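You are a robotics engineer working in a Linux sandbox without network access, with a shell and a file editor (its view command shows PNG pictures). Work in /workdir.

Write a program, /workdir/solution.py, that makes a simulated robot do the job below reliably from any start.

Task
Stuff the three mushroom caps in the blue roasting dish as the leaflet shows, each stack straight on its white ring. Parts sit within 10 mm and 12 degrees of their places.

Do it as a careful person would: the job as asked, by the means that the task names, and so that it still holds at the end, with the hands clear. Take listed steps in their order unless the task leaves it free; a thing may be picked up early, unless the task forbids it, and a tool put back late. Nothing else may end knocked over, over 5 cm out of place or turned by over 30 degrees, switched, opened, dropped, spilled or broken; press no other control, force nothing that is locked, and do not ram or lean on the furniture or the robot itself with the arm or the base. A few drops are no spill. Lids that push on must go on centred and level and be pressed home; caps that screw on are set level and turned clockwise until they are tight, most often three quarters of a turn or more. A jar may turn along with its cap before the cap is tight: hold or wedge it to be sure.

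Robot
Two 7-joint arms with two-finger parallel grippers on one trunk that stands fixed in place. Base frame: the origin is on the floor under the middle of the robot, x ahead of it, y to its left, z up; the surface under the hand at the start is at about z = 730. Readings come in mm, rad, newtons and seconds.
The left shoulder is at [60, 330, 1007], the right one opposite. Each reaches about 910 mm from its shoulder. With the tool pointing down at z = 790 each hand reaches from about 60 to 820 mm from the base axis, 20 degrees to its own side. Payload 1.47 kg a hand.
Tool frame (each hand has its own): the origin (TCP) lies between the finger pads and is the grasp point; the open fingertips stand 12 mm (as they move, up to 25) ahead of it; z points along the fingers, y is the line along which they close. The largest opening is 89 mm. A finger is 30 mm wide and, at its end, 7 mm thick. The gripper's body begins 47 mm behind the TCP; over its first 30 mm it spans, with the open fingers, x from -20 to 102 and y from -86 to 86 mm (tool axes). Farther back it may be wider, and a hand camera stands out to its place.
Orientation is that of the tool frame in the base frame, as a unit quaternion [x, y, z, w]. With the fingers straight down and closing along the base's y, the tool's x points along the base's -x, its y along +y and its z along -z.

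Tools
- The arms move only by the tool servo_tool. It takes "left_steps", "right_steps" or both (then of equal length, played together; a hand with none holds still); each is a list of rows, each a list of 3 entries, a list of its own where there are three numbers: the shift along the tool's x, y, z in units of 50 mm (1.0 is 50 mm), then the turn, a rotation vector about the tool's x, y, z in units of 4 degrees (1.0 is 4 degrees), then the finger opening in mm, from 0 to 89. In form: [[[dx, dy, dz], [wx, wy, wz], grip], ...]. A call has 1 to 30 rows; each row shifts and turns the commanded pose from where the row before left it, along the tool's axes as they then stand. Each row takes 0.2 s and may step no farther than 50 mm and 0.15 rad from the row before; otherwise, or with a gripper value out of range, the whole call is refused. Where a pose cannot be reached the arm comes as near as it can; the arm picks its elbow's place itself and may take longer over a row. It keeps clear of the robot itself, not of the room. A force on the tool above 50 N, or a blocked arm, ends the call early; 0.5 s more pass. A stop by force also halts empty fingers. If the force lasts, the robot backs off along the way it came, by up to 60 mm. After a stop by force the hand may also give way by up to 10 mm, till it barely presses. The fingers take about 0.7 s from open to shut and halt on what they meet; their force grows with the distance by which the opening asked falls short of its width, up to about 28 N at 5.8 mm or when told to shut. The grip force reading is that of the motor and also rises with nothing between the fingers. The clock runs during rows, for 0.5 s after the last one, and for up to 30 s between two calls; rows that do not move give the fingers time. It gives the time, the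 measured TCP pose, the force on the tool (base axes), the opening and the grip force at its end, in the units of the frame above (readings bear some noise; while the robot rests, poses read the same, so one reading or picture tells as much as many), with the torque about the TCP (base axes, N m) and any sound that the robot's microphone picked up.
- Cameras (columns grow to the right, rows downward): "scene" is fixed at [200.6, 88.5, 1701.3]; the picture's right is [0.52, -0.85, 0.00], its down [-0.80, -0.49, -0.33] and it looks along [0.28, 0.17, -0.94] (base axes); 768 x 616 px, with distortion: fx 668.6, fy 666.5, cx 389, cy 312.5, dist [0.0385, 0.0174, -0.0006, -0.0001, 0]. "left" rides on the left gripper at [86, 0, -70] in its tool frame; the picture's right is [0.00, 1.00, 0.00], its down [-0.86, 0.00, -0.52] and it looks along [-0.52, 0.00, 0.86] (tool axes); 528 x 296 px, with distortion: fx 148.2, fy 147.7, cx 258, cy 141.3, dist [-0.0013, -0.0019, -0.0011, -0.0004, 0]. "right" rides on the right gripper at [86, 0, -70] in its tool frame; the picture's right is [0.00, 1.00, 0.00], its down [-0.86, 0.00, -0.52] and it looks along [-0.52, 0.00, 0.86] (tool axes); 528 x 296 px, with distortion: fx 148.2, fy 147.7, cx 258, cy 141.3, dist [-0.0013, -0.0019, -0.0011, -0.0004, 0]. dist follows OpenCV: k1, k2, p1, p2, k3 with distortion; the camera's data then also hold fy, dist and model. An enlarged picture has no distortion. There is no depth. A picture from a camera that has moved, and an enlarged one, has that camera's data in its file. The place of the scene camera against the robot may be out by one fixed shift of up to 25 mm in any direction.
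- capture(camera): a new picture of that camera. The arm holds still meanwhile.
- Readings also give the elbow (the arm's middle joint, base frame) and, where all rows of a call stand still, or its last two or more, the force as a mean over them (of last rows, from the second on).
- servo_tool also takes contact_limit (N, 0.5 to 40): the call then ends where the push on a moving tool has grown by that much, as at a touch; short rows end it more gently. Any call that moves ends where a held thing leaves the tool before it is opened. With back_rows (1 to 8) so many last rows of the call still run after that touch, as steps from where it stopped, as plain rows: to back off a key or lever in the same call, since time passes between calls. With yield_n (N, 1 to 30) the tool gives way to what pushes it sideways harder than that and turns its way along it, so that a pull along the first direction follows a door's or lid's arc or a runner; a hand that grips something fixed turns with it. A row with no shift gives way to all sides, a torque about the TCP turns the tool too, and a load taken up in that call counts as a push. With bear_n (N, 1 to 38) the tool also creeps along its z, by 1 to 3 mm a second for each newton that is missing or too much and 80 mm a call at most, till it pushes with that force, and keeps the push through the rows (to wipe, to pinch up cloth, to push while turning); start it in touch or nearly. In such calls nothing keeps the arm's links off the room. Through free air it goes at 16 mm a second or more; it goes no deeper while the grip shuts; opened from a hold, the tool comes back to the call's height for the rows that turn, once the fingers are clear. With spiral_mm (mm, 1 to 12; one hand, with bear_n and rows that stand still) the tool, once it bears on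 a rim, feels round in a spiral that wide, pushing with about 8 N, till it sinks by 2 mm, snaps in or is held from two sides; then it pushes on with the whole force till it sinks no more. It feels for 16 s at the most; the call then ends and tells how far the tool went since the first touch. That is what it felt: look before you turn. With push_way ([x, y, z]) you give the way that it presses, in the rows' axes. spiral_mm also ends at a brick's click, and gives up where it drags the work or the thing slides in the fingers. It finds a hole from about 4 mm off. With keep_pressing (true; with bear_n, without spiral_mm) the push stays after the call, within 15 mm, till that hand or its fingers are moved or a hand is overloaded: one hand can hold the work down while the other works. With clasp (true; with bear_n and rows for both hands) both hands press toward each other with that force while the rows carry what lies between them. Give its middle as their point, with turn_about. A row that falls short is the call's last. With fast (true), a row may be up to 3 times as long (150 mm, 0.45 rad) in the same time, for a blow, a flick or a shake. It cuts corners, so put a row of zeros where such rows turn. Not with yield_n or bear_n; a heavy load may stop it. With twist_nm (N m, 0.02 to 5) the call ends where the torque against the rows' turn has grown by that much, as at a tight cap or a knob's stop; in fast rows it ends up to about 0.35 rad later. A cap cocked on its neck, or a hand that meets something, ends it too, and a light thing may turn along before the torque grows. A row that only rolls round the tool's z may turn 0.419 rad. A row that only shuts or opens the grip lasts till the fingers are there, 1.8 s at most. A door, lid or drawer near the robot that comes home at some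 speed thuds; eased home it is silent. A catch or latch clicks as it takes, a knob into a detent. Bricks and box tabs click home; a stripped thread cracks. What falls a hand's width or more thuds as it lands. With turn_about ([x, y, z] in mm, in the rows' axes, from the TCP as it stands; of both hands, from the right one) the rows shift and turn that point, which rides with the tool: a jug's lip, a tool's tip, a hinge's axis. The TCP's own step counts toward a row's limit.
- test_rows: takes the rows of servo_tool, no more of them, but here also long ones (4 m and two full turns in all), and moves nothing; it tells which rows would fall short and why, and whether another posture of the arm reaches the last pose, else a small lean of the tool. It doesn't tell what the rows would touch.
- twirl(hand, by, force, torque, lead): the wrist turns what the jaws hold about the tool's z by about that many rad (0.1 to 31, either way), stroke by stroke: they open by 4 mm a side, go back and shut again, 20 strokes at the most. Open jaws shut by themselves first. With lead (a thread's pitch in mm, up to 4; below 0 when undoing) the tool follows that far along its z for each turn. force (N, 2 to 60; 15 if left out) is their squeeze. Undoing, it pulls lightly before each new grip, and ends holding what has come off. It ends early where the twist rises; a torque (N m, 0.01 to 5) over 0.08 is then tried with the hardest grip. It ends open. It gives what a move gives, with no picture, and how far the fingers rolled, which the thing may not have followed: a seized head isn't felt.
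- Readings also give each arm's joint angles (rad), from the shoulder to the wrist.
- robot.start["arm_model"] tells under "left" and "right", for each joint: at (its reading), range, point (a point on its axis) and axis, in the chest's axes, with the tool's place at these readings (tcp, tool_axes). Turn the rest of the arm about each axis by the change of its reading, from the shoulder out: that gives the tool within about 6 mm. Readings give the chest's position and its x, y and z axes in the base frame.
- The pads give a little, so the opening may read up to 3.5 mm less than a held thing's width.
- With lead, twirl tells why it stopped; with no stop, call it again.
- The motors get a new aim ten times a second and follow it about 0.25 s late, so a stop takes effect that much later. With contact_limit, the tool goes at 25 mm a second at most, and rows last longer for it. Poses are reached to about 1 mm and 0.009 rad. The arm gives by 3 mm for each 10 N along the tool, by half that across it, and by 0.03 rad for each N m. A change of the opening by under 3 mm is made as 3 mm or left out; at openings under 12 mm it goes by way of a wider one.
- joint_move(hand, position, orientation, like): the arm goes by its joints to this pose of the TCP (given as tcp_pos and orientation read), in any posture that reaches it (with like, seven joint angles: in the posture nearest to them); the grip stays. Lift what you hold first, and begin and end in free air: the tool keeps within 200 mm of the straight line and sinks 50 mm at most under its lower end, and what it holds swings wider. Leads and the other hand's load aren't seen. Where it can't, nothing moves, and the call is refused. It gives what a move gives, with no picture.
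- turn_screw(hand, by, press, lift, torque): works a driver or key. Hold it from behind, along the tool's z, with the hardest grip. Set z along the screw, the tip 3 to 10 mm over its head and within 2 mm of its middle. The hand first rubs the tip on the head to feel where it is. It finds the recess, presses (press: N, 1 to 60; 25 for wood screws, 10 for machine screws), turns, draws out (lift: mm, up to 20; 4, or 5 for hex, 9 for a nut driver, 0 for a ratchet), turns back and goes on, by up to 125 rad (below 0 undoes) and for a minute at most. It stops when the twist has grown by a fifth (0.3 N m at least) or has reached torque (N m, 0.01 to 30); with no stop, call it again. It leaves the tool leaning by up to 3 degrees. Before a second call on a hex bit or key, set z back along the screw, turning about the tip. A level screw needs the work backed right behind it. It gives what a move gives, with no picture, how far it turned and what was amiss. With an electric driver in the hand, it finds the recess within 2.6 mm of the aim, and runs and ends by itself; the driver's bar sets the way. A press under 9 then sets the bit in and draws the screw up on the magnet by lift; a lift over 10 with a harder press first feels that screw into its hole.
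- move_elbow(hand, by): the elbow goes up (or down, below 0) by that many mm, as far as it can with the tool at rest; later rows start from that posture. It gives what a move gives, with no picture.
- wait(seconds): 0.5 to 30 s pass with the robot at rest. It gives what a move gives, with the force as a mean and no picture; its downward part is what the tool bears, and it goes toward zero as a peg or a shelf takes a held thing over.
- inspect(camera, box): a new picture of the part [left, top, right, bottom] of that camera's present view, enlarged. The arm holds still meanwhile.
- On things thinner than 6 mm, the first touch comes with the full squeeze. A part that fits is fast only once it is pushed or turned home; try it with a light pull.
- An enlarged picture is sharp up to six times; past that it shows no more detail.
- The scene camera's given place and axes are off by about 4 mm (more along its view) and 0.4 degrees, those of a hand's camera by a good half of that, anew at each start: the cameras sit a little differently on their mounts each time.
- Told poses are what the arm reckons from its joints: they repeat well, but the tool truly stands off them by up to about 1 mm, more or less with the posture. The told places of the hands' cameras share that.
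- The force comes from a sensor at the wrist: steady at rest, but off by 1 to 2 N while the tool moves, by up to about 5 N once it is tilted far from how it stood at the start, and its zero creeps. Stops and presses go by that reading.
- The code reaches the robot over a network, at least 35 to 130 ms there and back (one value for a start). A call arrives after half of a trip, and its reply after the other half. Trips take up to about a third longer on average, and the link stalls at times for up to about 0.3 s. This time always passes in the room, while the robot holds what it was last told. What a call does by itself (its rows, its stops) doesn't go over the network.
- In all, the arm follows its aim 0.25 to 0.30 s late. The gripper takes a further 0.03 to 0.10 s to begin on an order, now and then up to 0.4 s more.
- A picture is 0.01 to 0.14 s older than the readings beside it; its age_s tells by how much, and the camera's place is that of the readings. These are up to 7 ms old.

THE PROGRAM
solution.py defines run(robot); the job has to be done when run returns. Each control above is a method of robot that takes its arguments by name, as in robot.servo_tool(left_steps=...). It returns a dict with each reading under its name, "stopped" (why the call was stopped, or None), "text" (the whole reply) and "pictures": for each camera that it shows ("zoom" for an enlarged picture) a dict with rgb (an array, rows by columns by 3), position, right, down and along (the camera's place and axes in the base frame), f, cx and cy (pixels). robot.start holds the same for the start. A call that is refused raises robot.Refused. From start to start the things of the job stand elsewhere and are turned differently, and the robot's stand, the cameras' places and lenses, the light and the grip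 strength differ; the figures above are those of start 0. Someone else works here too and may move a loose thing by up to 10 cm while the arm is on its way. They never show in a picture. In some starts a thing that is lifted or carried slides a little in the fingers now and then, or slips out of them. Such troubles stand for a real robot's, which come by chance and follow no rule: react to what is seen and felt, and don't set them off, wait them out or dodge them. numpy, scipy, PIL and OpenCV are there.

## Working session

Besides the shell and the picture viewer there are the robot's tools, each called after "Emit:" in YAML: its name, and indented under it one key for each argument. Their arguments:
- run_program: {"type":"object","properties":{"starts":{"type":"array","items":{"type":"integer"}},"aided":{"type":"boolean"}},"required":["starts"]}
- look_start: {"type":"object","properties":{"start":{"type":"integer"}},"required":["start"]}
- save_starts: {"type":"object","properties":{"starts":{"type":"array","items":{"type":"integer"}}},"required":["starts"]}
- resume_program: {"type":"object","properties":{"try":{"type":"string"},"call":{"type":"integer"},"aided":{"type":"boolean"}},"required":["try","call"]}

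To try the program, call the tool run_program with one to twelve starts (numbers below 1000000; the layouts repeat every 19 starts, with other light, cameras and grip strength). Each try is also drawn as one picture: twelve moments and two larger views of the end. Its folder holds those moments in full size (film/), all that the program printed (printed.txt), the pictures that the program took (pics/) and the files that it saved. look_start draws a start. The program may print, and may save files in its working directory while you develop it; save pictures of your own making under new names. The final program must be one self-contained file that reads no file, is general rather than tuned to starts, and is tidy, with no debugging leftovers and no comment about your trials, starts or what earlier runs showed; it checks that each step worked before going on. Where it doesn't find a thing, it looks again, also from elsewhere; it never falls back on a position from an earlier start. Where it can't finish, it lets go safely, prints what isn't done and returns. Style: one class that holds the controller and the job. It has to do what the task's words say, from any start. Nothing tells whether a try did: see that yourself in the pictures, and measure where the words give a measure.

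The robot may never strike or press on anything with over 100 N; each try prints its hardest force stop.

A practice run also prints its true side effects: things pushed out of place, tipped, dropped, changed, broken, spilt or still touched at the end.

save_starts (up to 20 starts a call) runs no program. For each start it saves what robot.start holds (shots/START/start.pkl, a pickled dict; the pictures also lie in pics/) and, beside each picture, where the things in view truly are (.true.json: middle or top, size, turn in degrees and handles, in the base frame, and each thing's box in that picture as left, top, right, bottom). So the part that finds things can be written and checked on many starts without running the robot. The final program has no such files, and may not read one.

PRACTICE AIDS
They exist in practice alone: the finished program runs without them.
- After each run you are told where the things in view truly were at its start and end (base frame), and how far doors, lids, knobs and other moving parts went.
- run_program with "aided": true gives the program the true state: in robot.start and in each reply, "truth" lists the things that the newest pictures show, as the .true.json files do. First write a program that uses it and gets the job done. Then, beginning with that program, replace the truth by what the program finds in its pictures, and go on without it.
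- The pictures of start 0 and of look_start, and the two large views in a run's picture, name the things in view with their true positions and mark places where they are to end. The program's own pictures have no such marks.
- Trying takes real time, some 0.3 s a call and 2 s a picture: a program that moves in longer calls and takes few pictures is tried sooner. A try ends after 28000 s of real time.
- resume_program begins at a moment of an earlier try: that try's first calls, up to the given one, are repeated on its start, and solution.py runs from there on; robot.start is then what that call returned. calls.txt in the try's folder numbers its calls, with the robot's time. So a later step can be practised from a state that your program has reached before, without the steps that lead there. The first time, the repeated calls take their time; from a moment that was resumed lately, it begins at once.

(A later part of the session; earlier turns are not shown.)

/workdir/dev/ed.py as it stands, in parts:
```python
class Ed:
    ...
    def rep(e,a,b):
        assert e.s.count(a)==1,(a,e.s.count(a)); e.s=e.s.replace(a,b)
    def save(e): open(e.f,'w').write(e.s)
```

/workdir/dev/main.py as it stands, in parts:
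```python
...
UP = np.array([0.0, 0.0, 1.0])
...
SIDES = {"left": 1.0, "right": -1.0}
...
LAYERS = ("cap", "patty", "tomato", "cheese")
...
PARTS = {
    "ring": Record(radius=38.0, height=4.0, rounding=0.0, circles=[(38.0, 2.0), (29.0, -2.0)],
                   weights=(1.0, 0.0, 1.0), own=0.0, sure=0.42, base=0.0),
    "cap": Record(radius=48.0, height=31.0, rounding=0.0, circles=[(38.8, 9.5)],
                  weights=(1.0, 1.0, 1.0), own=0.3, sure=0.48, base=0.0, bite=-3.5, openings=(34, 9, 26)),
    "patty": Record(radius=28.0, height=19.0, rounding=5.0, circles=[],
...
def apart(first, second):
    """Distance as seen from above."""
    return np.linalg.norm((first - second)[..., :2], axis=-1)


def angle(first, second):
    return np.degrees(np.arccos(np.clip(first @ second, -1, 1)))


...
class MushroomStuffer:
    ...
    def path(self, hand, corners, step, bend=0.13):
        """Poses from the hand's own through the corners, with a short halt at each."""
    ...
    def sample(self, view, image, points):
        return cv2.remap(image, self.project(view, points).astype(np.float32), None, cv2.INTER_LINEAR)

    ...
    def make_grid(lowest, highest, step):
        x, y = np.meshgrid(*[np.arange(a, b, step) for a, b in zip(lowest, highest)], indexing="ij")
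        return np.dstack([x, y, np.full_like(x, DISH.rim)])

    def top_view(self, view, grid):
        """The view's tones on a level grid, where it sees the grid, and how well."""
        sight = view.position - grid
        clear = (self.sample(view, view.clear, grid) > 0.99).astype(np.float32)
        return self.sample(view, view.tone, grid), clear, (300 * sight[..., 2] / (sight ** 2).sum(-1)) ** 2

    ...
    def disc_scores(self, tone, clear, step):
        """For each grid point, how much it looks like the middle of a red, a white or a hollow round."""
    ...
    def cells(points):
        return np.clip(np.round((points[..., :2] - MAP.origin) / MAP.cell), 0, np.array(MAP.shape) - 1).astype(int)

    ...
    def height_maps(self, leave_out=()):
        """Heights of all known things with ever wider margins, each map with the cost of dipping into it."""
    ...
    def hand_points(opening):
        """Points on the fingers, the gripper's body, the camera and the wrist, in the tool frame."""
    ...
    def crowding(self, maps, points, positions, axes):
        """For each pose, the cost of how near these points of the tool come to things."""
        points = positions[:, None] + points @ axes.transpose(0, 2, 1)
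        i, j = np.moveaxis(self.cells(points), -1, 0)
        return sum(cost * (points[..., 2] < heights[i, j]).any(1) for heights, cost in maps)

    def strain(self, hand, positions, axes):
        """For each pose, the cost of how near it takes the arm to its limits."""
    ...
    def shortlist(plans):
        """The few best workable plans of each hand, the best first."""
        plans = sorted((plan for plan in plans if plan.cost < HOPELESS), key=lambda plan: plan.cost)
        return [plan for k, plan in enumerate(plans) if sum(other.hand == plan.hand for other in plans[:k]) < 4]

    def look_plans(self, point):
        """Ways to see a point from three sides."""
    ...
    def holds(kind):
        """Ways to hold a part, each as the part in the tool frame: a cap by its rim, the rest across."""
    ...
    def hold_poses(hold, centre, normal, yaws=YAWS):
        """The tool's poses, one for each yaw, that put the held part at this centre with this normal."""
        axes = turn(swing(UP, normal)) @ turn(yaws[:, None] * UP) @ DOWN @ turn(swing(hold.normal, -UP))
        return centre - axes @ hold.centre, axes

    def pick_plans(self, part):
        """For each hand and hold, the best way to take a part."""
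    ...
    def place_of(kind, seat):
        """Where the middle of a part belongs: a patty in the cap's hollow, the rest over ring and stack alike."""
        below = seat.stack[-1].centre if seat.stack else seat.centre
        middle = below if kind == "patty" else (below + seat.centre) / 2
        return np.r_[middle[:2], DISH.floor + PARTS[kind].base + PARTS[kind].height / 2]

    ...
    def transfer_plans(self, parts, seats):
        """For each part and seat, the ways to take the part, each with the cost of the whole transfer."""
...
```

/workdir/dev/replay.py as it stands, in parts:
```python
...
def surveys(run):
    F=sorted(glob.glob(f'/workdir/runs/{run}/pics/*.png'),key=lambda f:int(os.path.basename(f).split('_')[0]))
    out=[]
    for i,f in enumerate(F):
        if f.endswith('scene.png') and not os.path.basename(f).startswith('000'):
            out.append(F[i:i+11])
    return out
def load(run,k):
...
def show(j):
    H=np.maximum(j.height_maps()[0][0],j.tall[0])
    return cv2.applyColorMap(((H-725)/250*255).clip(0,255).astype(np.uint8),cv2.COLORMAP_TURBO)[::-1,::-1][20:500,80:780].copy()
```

```bash
cd /workdir/dev; cat > t204.py <<'E'
from replay import *
S=surveys('027_start204'); print(len(S))
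for k in range(len(S)):
    j,views,clouds,F=load('027_start204',k)
    p=np.array([561,65,737.])
    near=[(f.kind,f.centre,round(float(f.score),2)) for f in F if m.apart(f.centre,p)<40]
    print(k,os.path.basename(S[k][0]),near,'tall',[j.tall[i][tuple(j.cells(p))] for i in range(4)])
    print('    tomatoes',[(f.centre.round(),round(float(f.score),2)) for f in F if f.kind=='tomato'][:8])
E
python t204.py; grep -n "survey\|stack_one" ../runs/027_start204/log.txt | cut -c1-330 | tail -50
```

```text
10
0 011_scene.png [('cap', array([539. ,  49. , 741.7]), 0.71)] tall [np.float32(0.0), np.float32(0.0), np.float32(0.0), np.float32(0.0)]
    tomatoes [(array([415.,  67., 748.]), 0.98), (array([415., -15., 748.]), 0.98), (array([385., 255., 748.]), 0.85)]
1 220_scene.png [] tall [np.float32(0.0), np.float32(0.0), np.float32(0.0), np.float32(0.0)]
    tomatoes [(array([415., -17., 748.]), 0.99), (array([415.,  67., 748.]), 0.98), (array([383., 251., 748.]), 0.89)]
2 529_scene.png [('patty', array([555. ,  67. , 745.7]), 0.76)] tall [np.float32(0.0), np.float32(0.0), np.float32(0.0), np.float32(0.0)]
    tomatoes [(array([415., -17., 748.]), 0.98)]
3 640_scene.png [('patty', array([557. ,  67. , 745.7]), 0.77)] tall [np.float32(0.0), np.float32(0.0), np.float32(0.0), np.float32(0.0)]
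    tomatoes [(array([701.,  61., 748.]), 0.67), (array([701., 169., 748.]), 0.67)]
4 670_scene.png [('patty', array([555. ,  63. , 745.7]), 0.8)] tall [np.float32(0.0), np.float32(0.0), np.float32(0.0), np.float32(0.0)]
    tomatoes [(array([701., 169., 748.]), 0.67), (array([701.,  61., 748.]), 0.64)]
5 700_scene.png [('patty', array([555. ,  69. , 745.7]), 0.74)] tall [np.float32(0.0), np.float32(0.0), np.float32(0.0), np.float32(0.0)]
    tomatoes [(array([701., 169., 748.]), 0.66), (array([701.,  63., 748.]), 0.66)]
6 729_scene.png [('patty', array([557. ,  67. , 745.7]), 0.78)] tall [np.float32(0.0), np.float32(0.0), np.float32(0.0), np.float32(0.0)]
    tomatoes [(array([703.,  63., 748.]), 0.67), (array([701., 169., 748.]), 0.67)]
7 758_scene.png [('patty', array([555. ,  63. , 745.7]), 0.81)] tall [np.float32(0.0), np.float32(0.0), np.float32(0.0), np.float32(0.0)]
    tomatoes [(array([701., 169., 748.]), 0.67), (array([701.,  61., 748.]), 0.65)]
8 787_scene.png [('patty', array([555. ,  67. , 745.7]), 0.75)] tall [np.float32(0.0), np.float32(0.0), np.float32(0.0), np.float32(0.0)]
    tomatoes [(array([701.,  61., 748.]), 0.65)]
9 816_scene.png [('tomato', array([557. ,  65. , 747.6]), 0.79)] tall [np.float32(0.0), np.float32(0.0), np.float32(0.0), np.float32(0.0)]
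    tomatoes [(array([557.,  65., 748.]), 0.79), (array([701.,  63., 748.]), 0.66)]
1:   0    0.0 > survey 
14:  68   81.8 < survey True cpu 10.7 [('tomato', [415.0, -17.0, 748.0], 0.99), ('tomato', [415.0, 67.0, 748.0], 0.98), ('tomato', [385.0, 253.0, 748.0], 0.84), ('cheese', [417.0, -223.0, 747.0], 0.78), ('cap', [503.0, 269.0, 742.0], 0.77), ('patty', [605.0, -209.0, 746.0], 0.71), ('cap', [539.0, 49.0, 742.0], 0.71), ('patty', [
15:  68   81.8 > stack_one cap [503.  269.  741.7] -> [696.9 168.6 736.2]
30: 112  127.2 < stack_one True cpu 2.9 
31: 112  127.2 > stack_one cap [539.   49.  741.7] -> [691.  -42.2 736.1]
36: 125  139.8 < stack_one True cpu 2.1 
37: 125  139.8 > stack_one cap [515.  -99.  741.7] -> [694.7  63.  736.1]
52: 177  203.2 < stack_one True cpu 3.6 
53: 177  203.2 > stack_one cap [543.7  51.1 745.5] -> [691.  -42.2 736.1]
56: 186  208.6 < stack_one False cpu 0.7 
57: 186  208.6 > survey 
58: 215  240.0 < survey True cpu 7.0 [('tomato', [415.0, -17.0, 748.0], 0.98), ('tomato', [415.0, 67.0, 748.0], 0.97), ('tomato', [383.0, 251.0, 748.0], 0.88), ('cap', [515.0, 137.0, 742.0], 0.76), ('cheese', [415.0, -225.0, 747.0], 0.71), ('patty', [501.0, -253.0, 746.0], 0.71), ('patty', [775.0, -187.0, 746.0], 0.67), ('patty'
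59: 215  240.0 > stack_one cap [515.  137.  741.7] -> [691.  -42.2 736.1]
74: 262  305.4 < stack_one True cpu 3.3 
75: 262  305.4 > stack_one patty [ 603.  -209.   745.7] -> [691.  -42.2 736.1]
89: 306  346.3 < stack_one True cpu 3.6 
90: 306  346.3 > stack_one patty [ 775.  -187.   745.7] -> [694.7  63.  736.1]
105: 355  404.0 < stack_one True cpu 4.3 
106: 355  404.0 > stack_one patty [ 501.  -253.   745.7] -> [696.9 168.6 736.2]
121: 406  466.6 < stack_one True cpu 3.9 
122: 406  466.6 > stack_one tomato [383.  251.  747.6] -> [696.9 168.6 736.2]
136: 450  506.2 < stack_one True cpu 3.4 
137: 450  506.2 > stack_one tomato [415.   67.  747.6] -> [694.7  63.  736.1]
149: 479  536.0 < stack_one False cpu 2.6 
150: 479  536.0 > survey 
164: 543  608.3 < survey True cpu 7.8 [('tomato', [415.0, -17.0, 748.0], 0.97), ('cheese', [417.0, -157.0, 747.0], 0.62), ('cheese', [417.0, -225.0, 747.0], 0.61), ('cheese', [417.0, -93.0, 747.0], 0.53)]
165: 543  608.3 > stack_one tomato [415.  -17.  747.6] -> [694.9  63.  736. ]
179: 587  650.8 < stack_one True cpu 2.9 
180: 587  650.8 > survey 
181: 616  683.6 < survey True cpu 6.5 [('cheese', [417.0, -223.0, 747.0], 0.78), ('cheese', [419.0, -157.0, 747.0], 0.7), ('cheese', [417.0, -93.0, 747.0], 0.55)]
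182: 616  683.6 > survey 
183: 645  723.3 < survey True cpu 6.2 [('cheese', [415.0, -223.0, 747.0], 0.71), ('cheese', [419.0, -157.0, 747.0], 0.58), ('cheese', [417.0, -91.0, 747.0], 0.57)]
184: 645  723.3 > survey 
185: 674  762.9 < survey True cpu 5.9 [('cheese', [417.0, -157.0, 747.0], 0.63), ('cheese', [417.0, -225.0, 747.0], 0.62), ('cheese', [417.0, -91.0, 747.0], 0.53)]
186: 674  762.9 > survey 
187: 703  800.6 < survey True cpu 5.7 [('cheese', [417.0, -223.0, 747.0], 0.78), ('cheese', [419.0, -157.0, 747.0], 0.69), ('cheese', [417.0, -91.0, 747.0], 0.5)]
188: 703  800.6 > survey 
189: 732  837.8 < survey True cpu 6.3 [('cheese', [415.0, -223.0, 747.0], 0.7), ('cheese', [417.0, -157.0, 747.0], 0.57), ('cheese', [417.0, -91.0, 747.0], 0.55)]
190: 732  837.8 > survey 
191: 761  877.0 < survey True cpu 6.5 [('cheese', [417.0, -157.0, 747.0], 0.64), ('cheese', [415.0, -225.0, 747.0], 0.63), ('cheese', [417.0, -91.0, 747.0], 0.54)]
192: 761  877.0 > survey 
193: 790  917.1 < survey True cpu 6.4 [('cheese', [417.0, -223.0, 747.0], 0.79), ('cheese', [419.0, -157.0, 747.0], 0.72), ('cheese', [417.0, -91.0, 747.0], 0.56), ('tomato', [555.0, 65.0, 748.0], 0.53)]
194: 790  917.1 > stack_one tomato [555.   65.  747.6] -> [690.5 -42.3 736.5]
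208: 838  974.7 < stack_one True cpu 3.6 
209: 838  974.7 > stack_one cheese [ 417.  -223.   746.7] -> [690.5 -42.3 736.5]
223: 882 1019.0 < stack_one True cpu 3.3 
224: 882 1019.0 > stack_one cheese [417.  -91.  746.7] -> [697.  168.9 736.6]
239: 934 1074.9 < stack_one True cpu 3.4 
240: 934 1074.9 > stack_one cheese [ 419.  -157.   746.7] -> [694.9  63.  736. ]
254: 985 1134.9 < stack_one True cpu 3.6 
```

```bash
cd /workdir/dev; cat > t204b.py <<'E'
from replay import *
j,views,clouds,F=load('027_start204',4)
grid=j.make_grid((330,-300),(800,350),1.0); grid[...,2]=743
ims=[]
for v in views[4:10:2]+views[:1]:
    im=j.sample(v,v.rgb,grid)[::-1,::-1]; ims.append(im)
cv2.imwrite('/workdir/dev/t204.png',np.vstack([np.hstack(ims[:2]),np.hstack(ims[2:])])[:,:,::-1])
E
python t204b.py
```

```text
(no output)
```

View /workdir/dev/t204.png

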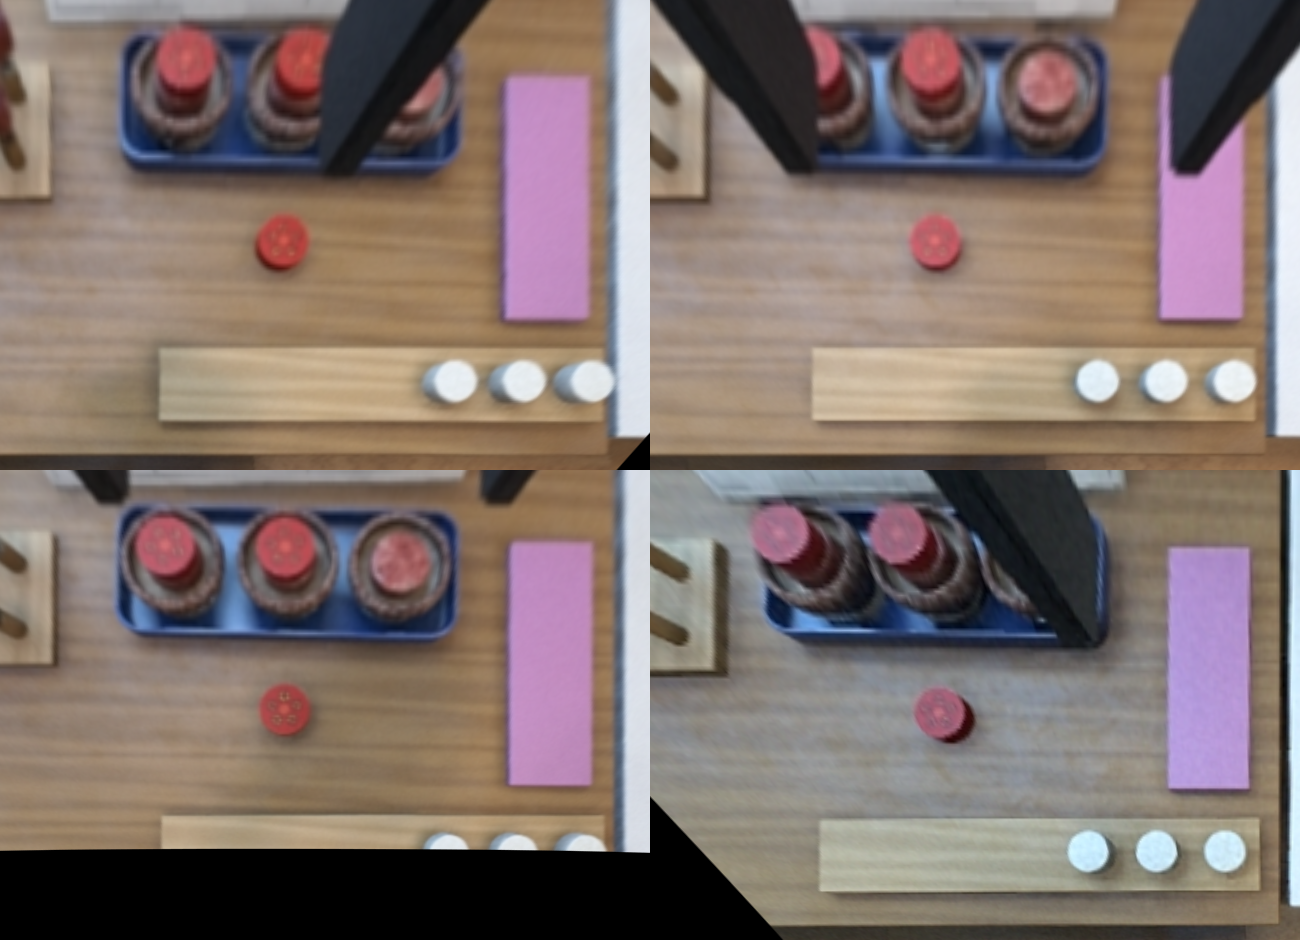

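```bash
cd /workdir/dev; cat > redstat.py <<'E'
from replay import *
from multiprocessing import Pool
def one(run):
    try:
        j,views,clouds,F=load(run,0)
    except Exception as e: return run,str(e)
    step=2.0; grid=j.make_grid(j.dish.centre[:2]-[460,480],j.dish.centre[:2]+[280,480],step)
    total=weight=0
    for v in views:
        tone,clear,worth=j.top_view(v,grid); s=j.disc_scores(tone,clear,step)
        total,weight=total+np.nan_to_num(s)*worth,weight+np.isfinite(s)*worth
    red=(total/np.maximum(weight,.1))[3]
    out=[]
    for f in F:
        if f.kind in('patty','tomato'):
            i,k=np.round((f.centre[:2]-grid[0,0,:2])/2).astype(int); out.append((round(float(red[i,k]),2),round(float(f.score),2)))
    return run,(sorted(out[:6]),out[6:8])
runs=[os.path.basename(r) for r in sorted(glob.glob('/workdir/runs/02[0157]_start*'))]
with Pool(2) as p:
    for r in p.imap(one,runs): print(r[0],' '.join('%.2f(%.2f)'%x for x in r[1][0]) if not isinstance(r[1],str) else r[1],r[1][1],flush=True)
E
OMP_NUM_THREADS=1 python redstat.py
```

```text
020_start116 0.50(0.91) 0.55(0.84) 0.57(0.83) 0.91(0.88) 0.91(0.99) 1.02(1.00) [(0.43, 0.38), (0.32, 0.37)]
020_start117 0.47(0.79) 0.51(0.91) 0.52(0.91) 0.82(0.99) 0.83(0.92) 0.86(1.00) [(0.44, 0.42), (0.34, 0.4)]
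020_start118 0.49(0.62) 0.50(0.82) 0.53(0.74) 0.74(0.88) 0.84(0.98) 0.86(0.97) [(0.48, 0.42), (0.42, 0.37)]
020_start120 0.50(0.78) 0.50(0.83) 0.54(0.89) 0.68(0.90) 0.76(0.99) 0.79(1.00) [(0.32, 0.39), (0.4, 0.39)]
020_start121 0.47(0.77) 0.51(0.91) 0.52(0.90) 0.74(0.87) 0.79(1.00) 0.99(0.97) [(0.41, 0.45), (0.37, 0.4)]
020_start122 0.49(0.86) 0.52(0.94) 0.53(0.90) 0.76(0.88) 0.84(1.00) 0.85(0.98) [(0.46, 0.44), (0.38, 0.39)]
020_start125 0.50(0.69) 0.50(0.85) 0.50(0.92) 0.80(0.88) 0.90(0.99) 0.91(1.00) [(0.47, 0.38), (0.38, 0.36)]
020_start127 0.45(0.80) 0.46(0.81) 0.48(0.87) 0.80(1.00) 0.82(0.92) 0.83(1.00) [(0.39, 0.41), (0.34, 0.35)]
020_start128 0.53(0.92) 0.54(0.65) 0.55(0.88) 0.84(0.99) 0.85(0.88) 0.88(1.00) [(0.44, 0.39), (0.38, 0.37)]
020_start131 0.46(0.85) 0.48(0.88) 0.50(0.89) 0.75(0.86) 0.84(0.98) 1.06(0.93) [(0.48, 0.41), (0.34, 0.34)]
021_start123 0.48(0.82) 0.50(0.86) 0.53(0.92) 0.88(1.00) 0.91(1.00) 1.01(0.98) [(0.39, 0.4), (0.41, 0.37)]
021_start126 0.51(0.82) 0.53(0.88) 0.55(0.90) 0.78(0.99) 0.84(1.00) 1.02(0.99) [(0.48, 0.4), (0.34, 0.34)]
021_start129 0.49(0.91) 0.51(0.85) 0.53(0.90) 0.98(0.99) 0.99(1.00) 1.10(0.97) [(0.54, 0.44), (0.42, 0.38)]
021_start130 0.45(0.81) 0.45(0.84) 0.50(0.87) 0.74(0.87) 0.80(0.99) 0.81(0.99) [(0.34, 0.42), (0.43, 0.41)]
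021_start132 0.47(0.81) 0.48(0.77) 0.53(0.93) 0.72(0.90) 0.82(0.99) 0.83(1.00) [(0.35, 0.33), (0.34, 0.33)]
021_start133 0.46(0.81) 0.49(0.88) 0.49(0.92) 0.69(0.90) 0.80(0.96) 0.99(0.92) [(0.33, 0.39), (0.41, 0.36)]
021_start134 0.49(0.82) 0.49(0.85) 0.50(0.92) 0.69(0.86) 0.76(0.99) 0.83(1.00) [(0.38, 0.4), (0.32, 0.35)]
021_start138 0.44(0.62) 0.47(0.71) 0.48(0.72) 0.76(0.99) 0.81(0.98) 0.97(0.96) [(0.41, 0.37), (0.32, 0.34)]
021_start143 0.53(0.89) 0.54(0.93) 0.54(0.94) 0.79(0.85) 0.80(0.99) 0.86(0.99) [(0.48, 0.41), (0.35, 0.35)]
021_start144 0.48(0.82) 0.48(0.94) 0.49(0.89) 0.77(0.93) 0.87(0.99) 1.01(0.99) [(0.46, 0.41), (0.37, 0.39)]
021_start146 0.51(0.74) 0.52(0.80) 0.55(0.91) 0.87(1.00) 0.88(0.95) 0.89(1.00) [(0.45, 0.45), (0.39, 0.39)]
021_start147 0.52(0.89) 0.53(0.78) 0.55(0.94) 0.88(0.88) 0.89(1.00) 0.90(1.00) [(0.41, 0.4), (0.45, 0.4)]
025_start143 0.53(0.89) 0.54(0.93) 0.54(0.93) 0.79(0.86) 0.80(0.99) 0.86(0.99) [(0.48, 0.41), (0.36, 0.36)]
025_start144 0.48(0.82) 0.48(0.93) 0.50(0.89) 0.77(0.92) 0.87(1.00) 1.01(1.00) [(0.46, 0.41), (0.38, 0.39)]
025_start146 0.51(0.74) 0.52(0.78) 0.55(0.92) 0.87(1.00) 0.88(0.94) 0.89(1.00) [(0.46, 0.43), (0.39, 0.39)]
025_start203 0.45(0.79) 0.49(0.83) 0.52(0.90) 0.79(0.93) 0.79(0.99) 0.83(0.99) [(0.33, 0.4), (0.4, 0.39)]
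025_start204 0.38(0.67) 0.39(0.71) 0.41(0.71) 0.72(0.85) 0.73(0.98) 0.74(0.98) [(0.25, 0.37), (0.35, 0.36)]
025_start222 0.45(0.69) 0.47(0.77) 0.51(0.86) 0.78(0.99) 0.79(0.91) 0.83(0.99) [(0.41, 0.36), (0.32, 0.35)]
025_start223 0.51(0.86) 0.52(0.82) 0.57(0.87) 0.90(0.90) 0.92(0.99) 0.96(0.99) [(0.4, 0.4), (0.41, 0.39)]
025_start241 0.49(0.55) 0.51(0.64) 0.57(0.90) 0.83(0.99) 0.85(0.92) 0.87(1.00) [(0.47, 0.4), (0.37, 0.34)]
027_start143 0.53(0.89) 0.54(0.93) 0.55(0.93) 0.79(0.86) 0.80(0.99) 0.86(0.99) [(0.48, 0.38), (0.34, 0.35)]
027_start144 0.48(0.82) 0.48(0.91) 0.50(0.88) 0.77(0.92) 0.87(1.00) 1.01(0.99) [(0.47, 0.43), (0.41, 0.4)]
027_start146 0.51(0.74) 0.52(0.79) 0.55(0.91) 0.87(1.00) 0.88(0.95) 0.89(1.00) [(0.46, 0.41), (0.36, 0.4)]
027_start203 0.45(0.79) 0.48(0.82) 0.52(0.89) 0.79(0.93) 0.79(0.99) 0.83(0.99) [(0.32, 0.4), (0.41, 0.4)]
027_start204 0.38(0.67) 0.39(0.72) 0.41(0.71) 0.72(0.85) 0.73(0.98) 0.74(0.98) [(0.25, 0.38), (0.35, 0.36)]
027_start220 0.40(0.78) 0.41(0.78) 0.41(0.81) 0.88(0.93) 0.88(1.00) 0.89(1.00) [(0.39, 0.39), (0.34, 0.36)]
027_start222 0.45(0.69) 0.47(0.77) 0.51(0.85) 0.78(0.99) 0.79(0.92) 0.83(0.99) [(0.41, 0.36), (0.31, 0.33)]
027_start223 0.51(0.87) 0.52(0.83) 0.57(0.87) 0.90(0.90) 0.92(0.99) 0.97(0.99) [(0.39, 0.39), (0.41, 0.38)]
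```

```bash
cd /workdir/dev; cp main.py main_027.py; cat ed.py; cat > e1.py <<'E'
from ed import Ed
e=Ed()
e.rep('''        found = []
        for colour, score in zip(("red", "cheese", "cap"), scores):
            for i, j in np.argwhere((score == cv2.dilate(score, np.ones((31, 31)))) & (score > 0.2)):
                kind = colour if colour != "red" else "tomato" if redness[i, j] > 0.66 else "patty"
                doubt = max(0.0, apart(grid[i, j], self.dish.centre) - 420) / 300
                doubt += 0.25 * sum(apart(grid[i, j], centre) < 20 for centre in self.empty_places)
                found.append(Record(kind=kind, centre=grid[i, j] - UP * PARTS[kind].height / 3, normal=UP,
                                    score=score[i, j] - doubt, shunned=[], misses=0))
        return sorted(found, key=lambda part: -part.score)
''','''        found = []
        for kind, score in zip(("patty", "cheese", "cap"), scores):
            for i, j in np.argwhere((score == cv2.dilate(score, np.ones((31, 31)))) & (score > 0.2)):
                doubt = max(0.0, apart(grid[i, j], self.dish.centre) - 420) / 300
                doubt += 0.25 * sum(apart(grid[i, j], centre) < 20 for centre in self.empty_places)
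                found.append(Record(kind=kind, centre=grid[i, j] - UP * PARTS[kind].height / 3, normal=UP,
                                    score=score[i, j] - doubt, redness=redness[i, j], shunned=[], misses=0))
        found.sort(key=lambda part: -part.score)
        self.tell_reds_apart([part for part in found if part.kind == "patty"])
        return found

    def tell_reds_apart(self, reds):
        """Tomato is redder than lamb. While all six lie loose, they set the limit for the present light."""
        if self.level == 0 and len(reds) >= 6:
            _, lamb, _, _, tomato, _ = sorted(part.redness for part in reds[:6])
            self.red_limit = 0.6 * lamb + 0.4 * tomato
        for part in reds:
            if part.redness > self.red_limit or self.level > LAYERS.index("patty"):
                part.kind = "tomato"
''')
e.rep('''        self.empty_places = []
''','''        self.empty_places = []
        self.red_limit = 0.62
''')
e.rep('''        for hand, (back, pitch, extra) in product(SIDES, ((66, 0, 0.0), (30, 0, 1.0), (0, 0, 2.0), (-25, 25, 4.0))):
''','''        stances = (66, 0, 0.0), (30, 0, 1.0), (0, 0, 2.0), (-25, 25, 4.0), (-70, 40, 8.0)
        for hand, (back, pitch, extra) in product(SIDES, stances):
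''')
e.rep('[0, 10, -10, 20, -20, 30, 40]','[0, 10, -10, 20, -20, 30, 40, 50]')
e.save()
E
python e1.py; cat > t220.py <<'E'
from replay import *
j,views,clouds,F=load('027_start220',1)
print([(p.kind,p.centre.round()) for p in j.loose], j.red_limit)
p=[q for q in j.loose if q.kind=='patty' and q.centre[0]>850][0]
for s in j.seats:
    s.stack=[R(kind='cap',centre=j.place_of('cap',s),normal=m.UP)]
for c in ([918.5,-184.5,739],[926,-171,739],[900,-230,739],[880,-200,739],[860,-185,739]):
    p.centre=np.array(c,float)
    print(c,'look',[(q.hand,round(q.cost,1)) for q in j.shortlist(j.look_plans(p.centre))])
    print('  pick',[(q.hand,round(q.cost,1),round(m.angle(q.hold.normal,-m.UP))) for q in j.shortlist(j.pick_plans(p))])
    T=j.transfer_plans([p],j.seats)
    for k in range(3): print('  seat',k,[(q.hand,round(q.cost,1),round(m.angle(q.hold.normal,-m.UP))) for q in j.shortlist(T[0,k])])
cv2.imwrite('t220.png',show(j))
E
python t220.py
```

```text
class Ed:
    def __init__(e,f='/workdir/dev/main.py'): e.f=f; e.s=open(f).read()
    def between(e,a,b,new):
        i=e.s.index(a); j=e.s.index(b,i); e.s=e.s[:i]+new+e.s[j:]
    def rep(e,a,b):
        assert e.s.count(a)==1,(a,e.s.count(a)); e.s=e.s.replace(a,b)
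    def save(e): open(e.f,'w').write(e.s)
[('tomato', array([415., -17., 746.])), ('tomato', array([385.,  79., 746.])), ('cheese', array([ 493., -215.,  747.])), ('cheese', array([379., -93., 747.])), ('tomato', array([473., 289., 746.])), ('patty', array([ 897., -187.,  746.])), ('cheese', array([ 431., -259.,  747.])), ('patty', array([753., 445., 746.])), ('patty', array([745., 369., 746.])), ('cap', array([935.,  91., 742.])), ('cap', array([837., -69., 742.])), ('cap', array([ 395., -321.,  742.]))] 0.578773
[918.5, -184.5, 739] look [('right', np.float64(18.2))]
  pick []
  seat 0 []
  seat 1 []
  seat 2 []
[926, -171, 739] look [('right', np.float64(18.8))]
  pick []
  seat 0 []
  seat 1 []
  seat 2 []
[900, -230, 739] look [('right', np.float64(10.2)), ('right', np.float64(15.5)), ('right', np.float64(18.2)), ('right', np.float64(46.5))]
  pick [('right', np.float64(20.9), 40), ('right', np.float64(25.3), 50)]
  seat 0 [('right', np.float64(22.1), 40), ('right', np.float64(26.6), 50)]
  seat 1 [('right', np.float64(22.4), 40), ('right', np.float64(26.8), 50)]
  seat 2 [('right', np.float64(25.0), 40), ('right', np.float64(29.4), 50)]
[880, -200, 739] look [('right', np.float64(9.2)), ('right', np.float64(10.2)), ('right', np.float64(14.9)), ('right', np.float64(15.1))]
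  pick [('right', np.float64(11.9), 40), ('right', np.float64(16.3), 50)]
  seat 0 [('right', np.float64(13.1), 40), ('right', np.float64(17.6), 50)]
  seat 1 [('right', np.float64(13.4), 40), ('right', np.float64(17.8), 50)]
  seat 2 [('right', np.float64(16.0), 40), ('right', np.float64(20.4), 50)]
[860, -185, 739] look [('right', np.float64(6.2)), ('right', np.float64(6.2)), ('right', np.float64(9.2)), ('right', np.float64(14.2))]
  pick [('right', np.float64(9.4), 30), ('right', np.float64(10.7), 40), ('right', np.float64(16.1), 50)]
  seat 0 [('right', np.float64(10.3), 30), ('right', np.float64(11.9), 40), ('right', np.float64(17.5), 50)]
  seat 1 [('right', np.float64(10.7), 30), ('right', np.float64(12.3), 40), ('right', np.float64(17.6), 50)]
  seat 2 [('right', np.float64(13.4), 30), ('right', np.float64(14.9), 40), ('right', np.float64(20.3), 50)]
```

```bash
cd /workdir/dev; cat >> t220.py <<'E'
p.centre=np.array([918.5,-184.5,739])
maps=j.height_maps([p]); pts=j.hand_points(70)
for h in j.holds('patty')[-3:]:
    P,A=j.hold_poses(h,p.centre,p.normal)
    for lift in (0,42):
        Q=P+lift*m.UP
        st=j.strain('right',Q,A); cr=j.crowding(maps,pts,Q,A)
        fl=Q-247*A[:,:,2]-m.SHOULDER*[1,-1,1]; al=(fl*A[:,:,2]).sum(1); S=np.hypot(al,np.linalg.norm(np.cross(fl,A[:,:,2]),axis=1)-76)
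        k=np.argsort(S)[:5]
        print(round(m.angle(h.normal,-m.UP)),lift,'yaw',k*10,'stretch',S[k],'strain',st[k],'crowd',cr[k],P[k[0]])
E
python t220.py | tail -6
```

```text
30 0 yaw [190 180 200 170 210] stretch [683.6 685.1 685.4 690.  690.5] strain [103. 103. 103. 103. 103.] crowd [139. 139. 139. 139. 139.] [ 916.9 -184.8  758.9]
30 42 yaw [190 180 200 170 210] stretch [680.4 682.  682.3 687.1 687.7] strain [103. 103. 103. 103. 103.] crowd [139. 139. 139. 139.   9.] [ 916.9 -184.8  758.9]
40 0 yaw [190 180 200 170 210] stretch [657.3 659.  659.3 664.6 665.2] strain [103. 103. 103. 103. 103.] crowd [139. 139. 139. 139.  39.] [ 913.2 -185.4  758.6]
40 42 yaw [190 180 200 170 210] stretch [651.7 653.6 653.9 659.6 660.2] strain [103. 103. 103. 103. 103.] crowd [139. 139.   9. 139.   9.] [ 913.2 -185.4  758.6]
50 0 yaw [190 180 200 170 210] stretch [641.  642.4 642.6 647.4 647.9] strain [102.7 102.8 102.8 103.  103. ] crowd [139. 139.  39. 139.   9.] [ 909.5 -186.1  757.8]
50 42 yaw [190 180 200 170 210] stretch [632.6 634.2 634.5 639.9 640.6] strain [  2.2   2.3   2.3   2.7 102.7] crowd [  9. 139.   9. 139.   9.] [ 909.5 -186.1  757.8]
```

View /workdir/dev/t220.png

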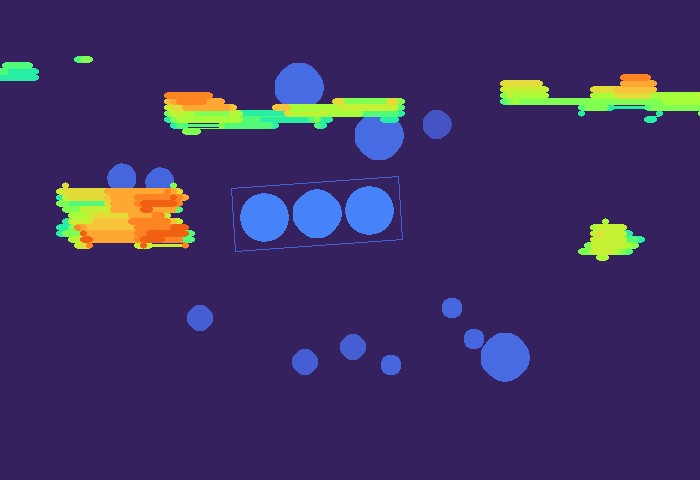

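```bash
cd /workdir/dev; sed -i 's/\[0, 10, -10, 20, -20, 30, 40, 50\]/[0, 10, -10, 20, -20, 30, 40, 50, 58]/' main.py; sed -i 's/^for s in j.seats:/j.loose=[q for q in j.loose if q.kind!="cap"]\nfor s in j.seats:/' t220.py; python t220.py | tail -32; python - <<'E'
import pickle,numpy as np
from scipy.spatial.transform import Rotation as Ro
st=pickle.load(open('/workdir/shots/0/start.pkl','rb'))
M=st['arm_model']['right']; np.set_printoptions(precision=2,suppress=True)
for k in M: print(k,np.array(M[k]))
P=np.array(M['point']);A=np.array(M['axis'])
best=[]
for q in np.linspace(M['range'][3][0],M['range'][3][1],200):
    R=Ro.from_rotvec((q-M['at'][3])*A[3]).as_matrix(); w=P[3]+R@(P[5]-P[3]); best.append((np.linalg.norm(w-P[1]),q))
print(max(best))
E
```

```text
[('tomato', array([415., -17., 746.])), ('tomato', array([385.,  79., 746.])), ('cheese', array([ 493., -215.,  747.])), ('cheese', array([379., -93., 747.])), ('tomato', array([473., 289., 746.])), ('patty', array([ 897., -187.,  746.])), ('cheese', array([ 431., -259.,  747.])), ('patty', array([753., 445., 746.])), ('patty', array([745., 369., 746.])), ('cap', array([935.,  91., 742.])), ('cap', array([837., -69., 742.])), ('cap', array([ 395., -321.,  742.]))] 0.578773
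[918.5, -184.5, 739] look [('right', np.float64(18.2))]
  pick [('right', np.float64(33.3), 58)]
  seat 0 [('right', np.float64(34.7), 58)]
  seat 1 [('right', np.float64(34.8), 58)]
  seat 2 [('right', np.float64(37.5), 58)]
[926, -171, 739] look [('right', np.float64(18.8))]
  pick []
  seat 0 []
  seat 1 []
  seat 2 []
[900, -230, 739] look [('right', np.float64(10.2)), ('right', np.float64(15.5)), ('right', np.float64(18.2)), ('right', np.float64(46.5))]
  pick [('right', np.float64(20.9), 40), ('right', np.float64(23.8), 58), ('right', np.float64(25.3), 50)]
  seat 0 [('right', np.float64(22.1), 40), ('right', np.float64(25.1), 58), ('right', np.float64(26.6), 50)]
  seat 1 [('right', np.float64(22.4), 40), ('right', np.float64(25.3), 58), ('right', np.float64(26.8), 50)]
  seat 2 [('right', np.float64(25.0), 40), ('right', np.float64(27.9), 58), ('right', np.float64(29.4), 50)]
[880, -200, 739] look [('right', np.float64(9.2)), ('right', np.float64(10.2)), ('right', np.float64(14.9)), ('right', np.float64(15.1))]
  pick [('right', np.float64(11.9), 40), ('right', np.float64(16.3), 50), ('right', np.float64(22.9), 58)]
  seat 0 [('right', np.float64(13.1), 40), ('right', np.float64(17.6), 50), ('right', np.float64(24.2), 58)]
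  seat 1 [('right', np.float64(13.4), 40), ('right', np.float64(17.8), 50), ('right', np.float64(24.4), 58)]
  seat 2 [('right', np.float64(16.0), 40), ('right', np.float64(20.4), 50), ('right', np.float64(27.1), 58)]
[860, -185, 739] look [('right', np.float64(6.2)), ('right', np.float64(6.2)), ('right', np.float64(9.2)), ('right', np.float64(14.2))]
  pick [('right', np.float64(9.4), 30), ('right', np.float64(10.7), 40), ('right', np.float64(16.1), 50), ('right', np.float64(22.8), 58)]
  seat 0 [('right', np.float64(10.3), 30), ('right', np.float64(11.9), 40), ('right', np.float64(17.5), 50), ('right', np.float64(24.2), 58)]
  seat 1 [('right', np.float64(10.7), 30), ('right', np.float64(12.3), 40), ('right', np.float64(17.6), 50), ('right', np.float64(24.3), 58)]
  seat 2 [('right', np.float64(13.4), 30), ('right', np.float64(14.9), 40), ('right', np.float64(20.3), 50), ('right', np.float64(27.0), 58)]
40 0 yaw [190 180 200 170 210] stretch [657.3 659.  659.3 664.6 665.2] strain [103. 103. 103. 103. 103.] crowd [139. 139. 139. 139.  39.] [ 913.2 -185.4  758.6]
40 42 yaw [190 180 200 170 210] stretch [651.7 653.6 653.9 659.6 660.2] strain [103. 103. 103. 103. 103.] crowd [139. 139.   9. 139.   9.] [ 913.2 -185.4  758.6]
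50 0 yaw [190 180 200 170 210] stretch [641.  642.4 642.6 647.4 647.9] strain [102.7 102.8 102.8 103.  103. ] crowd [139. 139.  39. 139.   9.] [ 909.5 -186.1  757.8]
50 42 yaw [190 180 200 170 210] stretch [632.6 634.2 634.5 639.9 640.6] strain [  2.2   2.3   2.3   2.7 102.7] crowd [  9. 139.   9. 139.   9.] [ 909.5 -186.1  757.8]
58 0 yaw [190 180 200 170 210] stretch [636.2 636.4 636.4 639.4 639.9] strain [2.4 2.4 2.4 2.6 2.7] crowd [139. 139.   9. 139.   9.] [ 906.7 -186.6  756.5]
58 42 yaw [190 180 200 170 210] stretch [625.4 626.1 626.2 630.2 630.8] strain [1.7 1.7 1.7 2.  2.1] crowd [  9.  39.   9. 139.   9.] [ 906.7 -186.6  756.5]
at [ 0.46 -0.08  0.07  1.9   0.01  1.32 -2.61]
range [[-3.05  3.05]
 [-2.02  2.06]
 [-3.05  3.05]
 [-0.05  3.16]
 [-3.05  3.05]
 [-1.66  3.11]
 [-3.05  3.05]]
point [[  60.  -330.     0. ]
 [  60.  -330.     0. ]
 [  37.9 -341.   292. ]
 [  83.1 -314.6  296.4]
 [ 386.2 -137.5  287.5]
 [ 386.2 -137.5  287.5]
 [ 452.   -99.2  190.5]]
axis [[ 0.    0.    1.  ]
 [-0.45  0.89  0.  ]
 [-0.08 -0.04  1.  ]
 [-0.5   0.86 -0.01]
 [ 0.84  0.49 -0.25]
 [-0.5   0.86  0.  ]
 [ 0.    0.   -1.  ]]
slides [False False False False False False False]
tcp [452.  -99.1  40.7]
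tool_axes [[-1.  0. -0.]
 [ 0.  1.  0.]
 [ 0.  0. -1.]]
(np.float64(648.8572044696276), np.float64(0.39949668341708544))
```

```bash
cd /workdir/dev; sed -i 's/\[0, 10, -10, 20, -20, 30, 40, 50, 58\]/[0, 10, -10, 20, -20, 30, 40, 55]/' main.py; python t220.py | sed -n 2,12p | cut -c1-200; bash mk.sh; cat mk.sh
```

```text
[918.5, -184.5, 739] look [('right', np.float64(18.2))]
  pick [('right', np.float64(30.6), 55)]
  seat 0 [('right', np.float64(31.9), 55)]
  seat 1 [('right', np.float64(32.1), 55)]
  seat 2 [('right', np.float64(34.7), 55)]
[926, -171, 739] look [('right', np.float64(18.8))]
  pick []
  seat 0 []
  seat 1 []
  seat 2 []
[900, -230, 739] look [('right', np.float64(10.2)), ('right', np.float64(15.5)), ('right', np.float64(18.2)), ('right', np.float64(46.5))]
#!/bin/bash
cd /workdir; cat dev/main.py dev/wrap.py > solution.py; python3 -c "import ast;ast.parse(open('solution.py').read())"
```

Emit:
run_program:
  starts: [220,204]
  aided: true

```text
start 220: the program ran to its end; ended at 910 s after 779 calls; force stops 0; side effects: none; picture: runs/028_start220/film.png
truly, at the start (base frame, mm): roasting dish middle [686.0, 57.0, 741.0], turned -87.0 degrees; mushroom cap middle [541.0, 177.0, 745.0], turned 84.0 degrees; lamb patty middle [687.0, -217.0, 747.0], turned -180.0 degrees; tomato slice middle [477.0, 297.0, 736.0], turned 105.0 degrees; goat cheese round middle [381.0, -94.0, 748.0], turned 30.0 degrees; mushroom cap middle [524.0, 35.0, 745.0], turned 136.0 degrees; lamb patty middle [600.0, -193.0, 747.0], turned 160.0 degrees; tomato slice middle [388.0, 80.0, 746.0], turned 14.0 degrees; goat cheese round middle [495.0, -215.0, 746.0], turned 129.0 degrees; mushroom cap middle [520.0, -89.0, 745.0], turned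 -170.0 degrees; lamb patty middle [826.0, -171.0, 739.0], turned -49.0 degrees; tomato slice middle [417.0, -16.0, 746.0], turned 140.0 degrees; goat cheese round middle [433.0, -266.0, 746.0], turned -7.0 degrees; shaker lid middle [527.0, -432.0, 766.0], turned 90.0 degrees; patty board middle [600.0, -193.0, 734.0], turned -90.0 degrees; spout cap middle [442.0, -440.0, 748.0], turned 90.0 degrees
truly, at the end (base frame, mm): roasting dish middle [686.0, 57.0, 741.0], turned -87.0 degrees; mushroom cap middle [682.0, 165.0, 750.0], turned 74.0 degrees; lamb patty middle [694.0, -45.0, 759.0], turned 40.0 degrees; tomato slice middle [681.0, 164.0, 774.0], turned 84.0 degrees; goat cheese round middle [681.0, 163.0, 788.0], turned 118.0 degrees; mushroom cap middle [689.0, 57.0, 750.0], turned 45.0 degrees; lamb patty middle [683.0, 164.0, 758.0], turned -141.0 degrees; tomato slice middle [688.0, 57.0, 774.0], turned 54.0 degrees; goat cheese round middle [692.0, -49.0, 788.0], turned 109.0 degrees; mushroom cap middle [694.0, -46.0, 751.0], turned 88.0 degrees; lamb patty middle [689.0, 56.0, 758.0], turned -39.0 degrees; tomato slice middle [693.0, -47.0, 774.0], turned 49.0 degrees; goat cheese round middle [687.0, 55.0, 788.0], turned -78.0 degrees; mixing wheel middle [442.0, -525.0, 754.0], turned 90.0 degrees; spout cap middle [442.0, -440.0, 748.0], turned 90.0 degrees; drying board middle [487.0, -480.0, 739.0], turned -90.0 degrees

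start 204: the program ran to its end; ended at 749 s after 697 calls; force stops 0; side effects: none; picture: runs/028_start204/film.png
truly, at the start (base frame, mm): roasting dish middle [694.0, 62.0, 741.0], turned -91.0 degrees; mushroom cap middle [507.0, 271.0, 745.0], turned 76.0 degrees; lamb patty middle [503.0, -253.0, 747.0], turned 93.0 degrees; tomato slice middle [386.0, 257.0, 736.0], turned -65.0 degrees; goat cheese round middle [417.0, -95.0, 748.0], turned 90.0 degrees; mushroom cap middle [543.0, 51.0, 745.0], turned 146.0 degrees; lamb patty middle [609.0, -207.0, 747.0], turned 160.0 degrees; tomato slice middle [417.0, 67.0, 746.0], turned 115.0 degrees; goat cheese round middle [417.0, -161.0, 748.0], turned 90.0 degrees; mushroom cap middle [519.0, -97.0, 745.0], turned -176.0 degrees; lamb patty middle [790.0, -184.0, 739.0], turned 126.0 degrees; tomato slice middle [417.0, -16.0, 746.0], turned 140.0 degrees; goat cheese round middle [417.0, -227.0, 748.0], turned 90.0 degrees; lamb skewer middle [644.0, 337.0, 829.0], turned 90.0 degrees; shaker lid middle [527.0, -432.0, 766.0], turned 90.0 degrees; patty board middle [609.0, -207.0, 734.0], turned -90.0 degrees
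truly, at the end (base frame, mm): roasting dish middle [694.0, 62.0, 741.0], turned -91.0 degrees; mushroom cap middle [699.0, 169.0, 751.0], turned 34.0 degrees; lamb patty middle [700.0, 168.0, 759.0], turned 45.0 degrees; tomato slice middle [698.0, 169.0, 774.0], turned -85.0 degrees; goat cheese round middle [697.0, 169.0, 788.0], turned 160.0 degrees; mushroom cap middle [696.0, 62.0, 750.0], turned 156.0 degrees; lamb patty middle [694.0, -46.0, 758.0], turned 119.0 degrees; tomato slice middle [694.0, 64.0, 774.0], turned 69.0 degrees; goat cheese round middle [695.0, 63.0, 788.0], turned 19.0 degrees; mushroom cap middle [694.0, -45.0, 750.0], turned 144.0 degrees; lamb patty middle [694.0, 62.0, 758.0], turned 138.0 degrees; tomato slice middle [693.0, -45.0, 774.0], turned 50.0 degrees; goat cheese round middle [692.0, -45.0, 788.0], turned 46.0 degrees; mixing wheel middle [442.0, -525.0, 754.0], turned 90.0 degrees; spout cap middle [442.0, -440.0, 748.0], turned 90.0 degrees; drying board middle [487.0, -480.0, 739.0], turned -90.0 degrees
```

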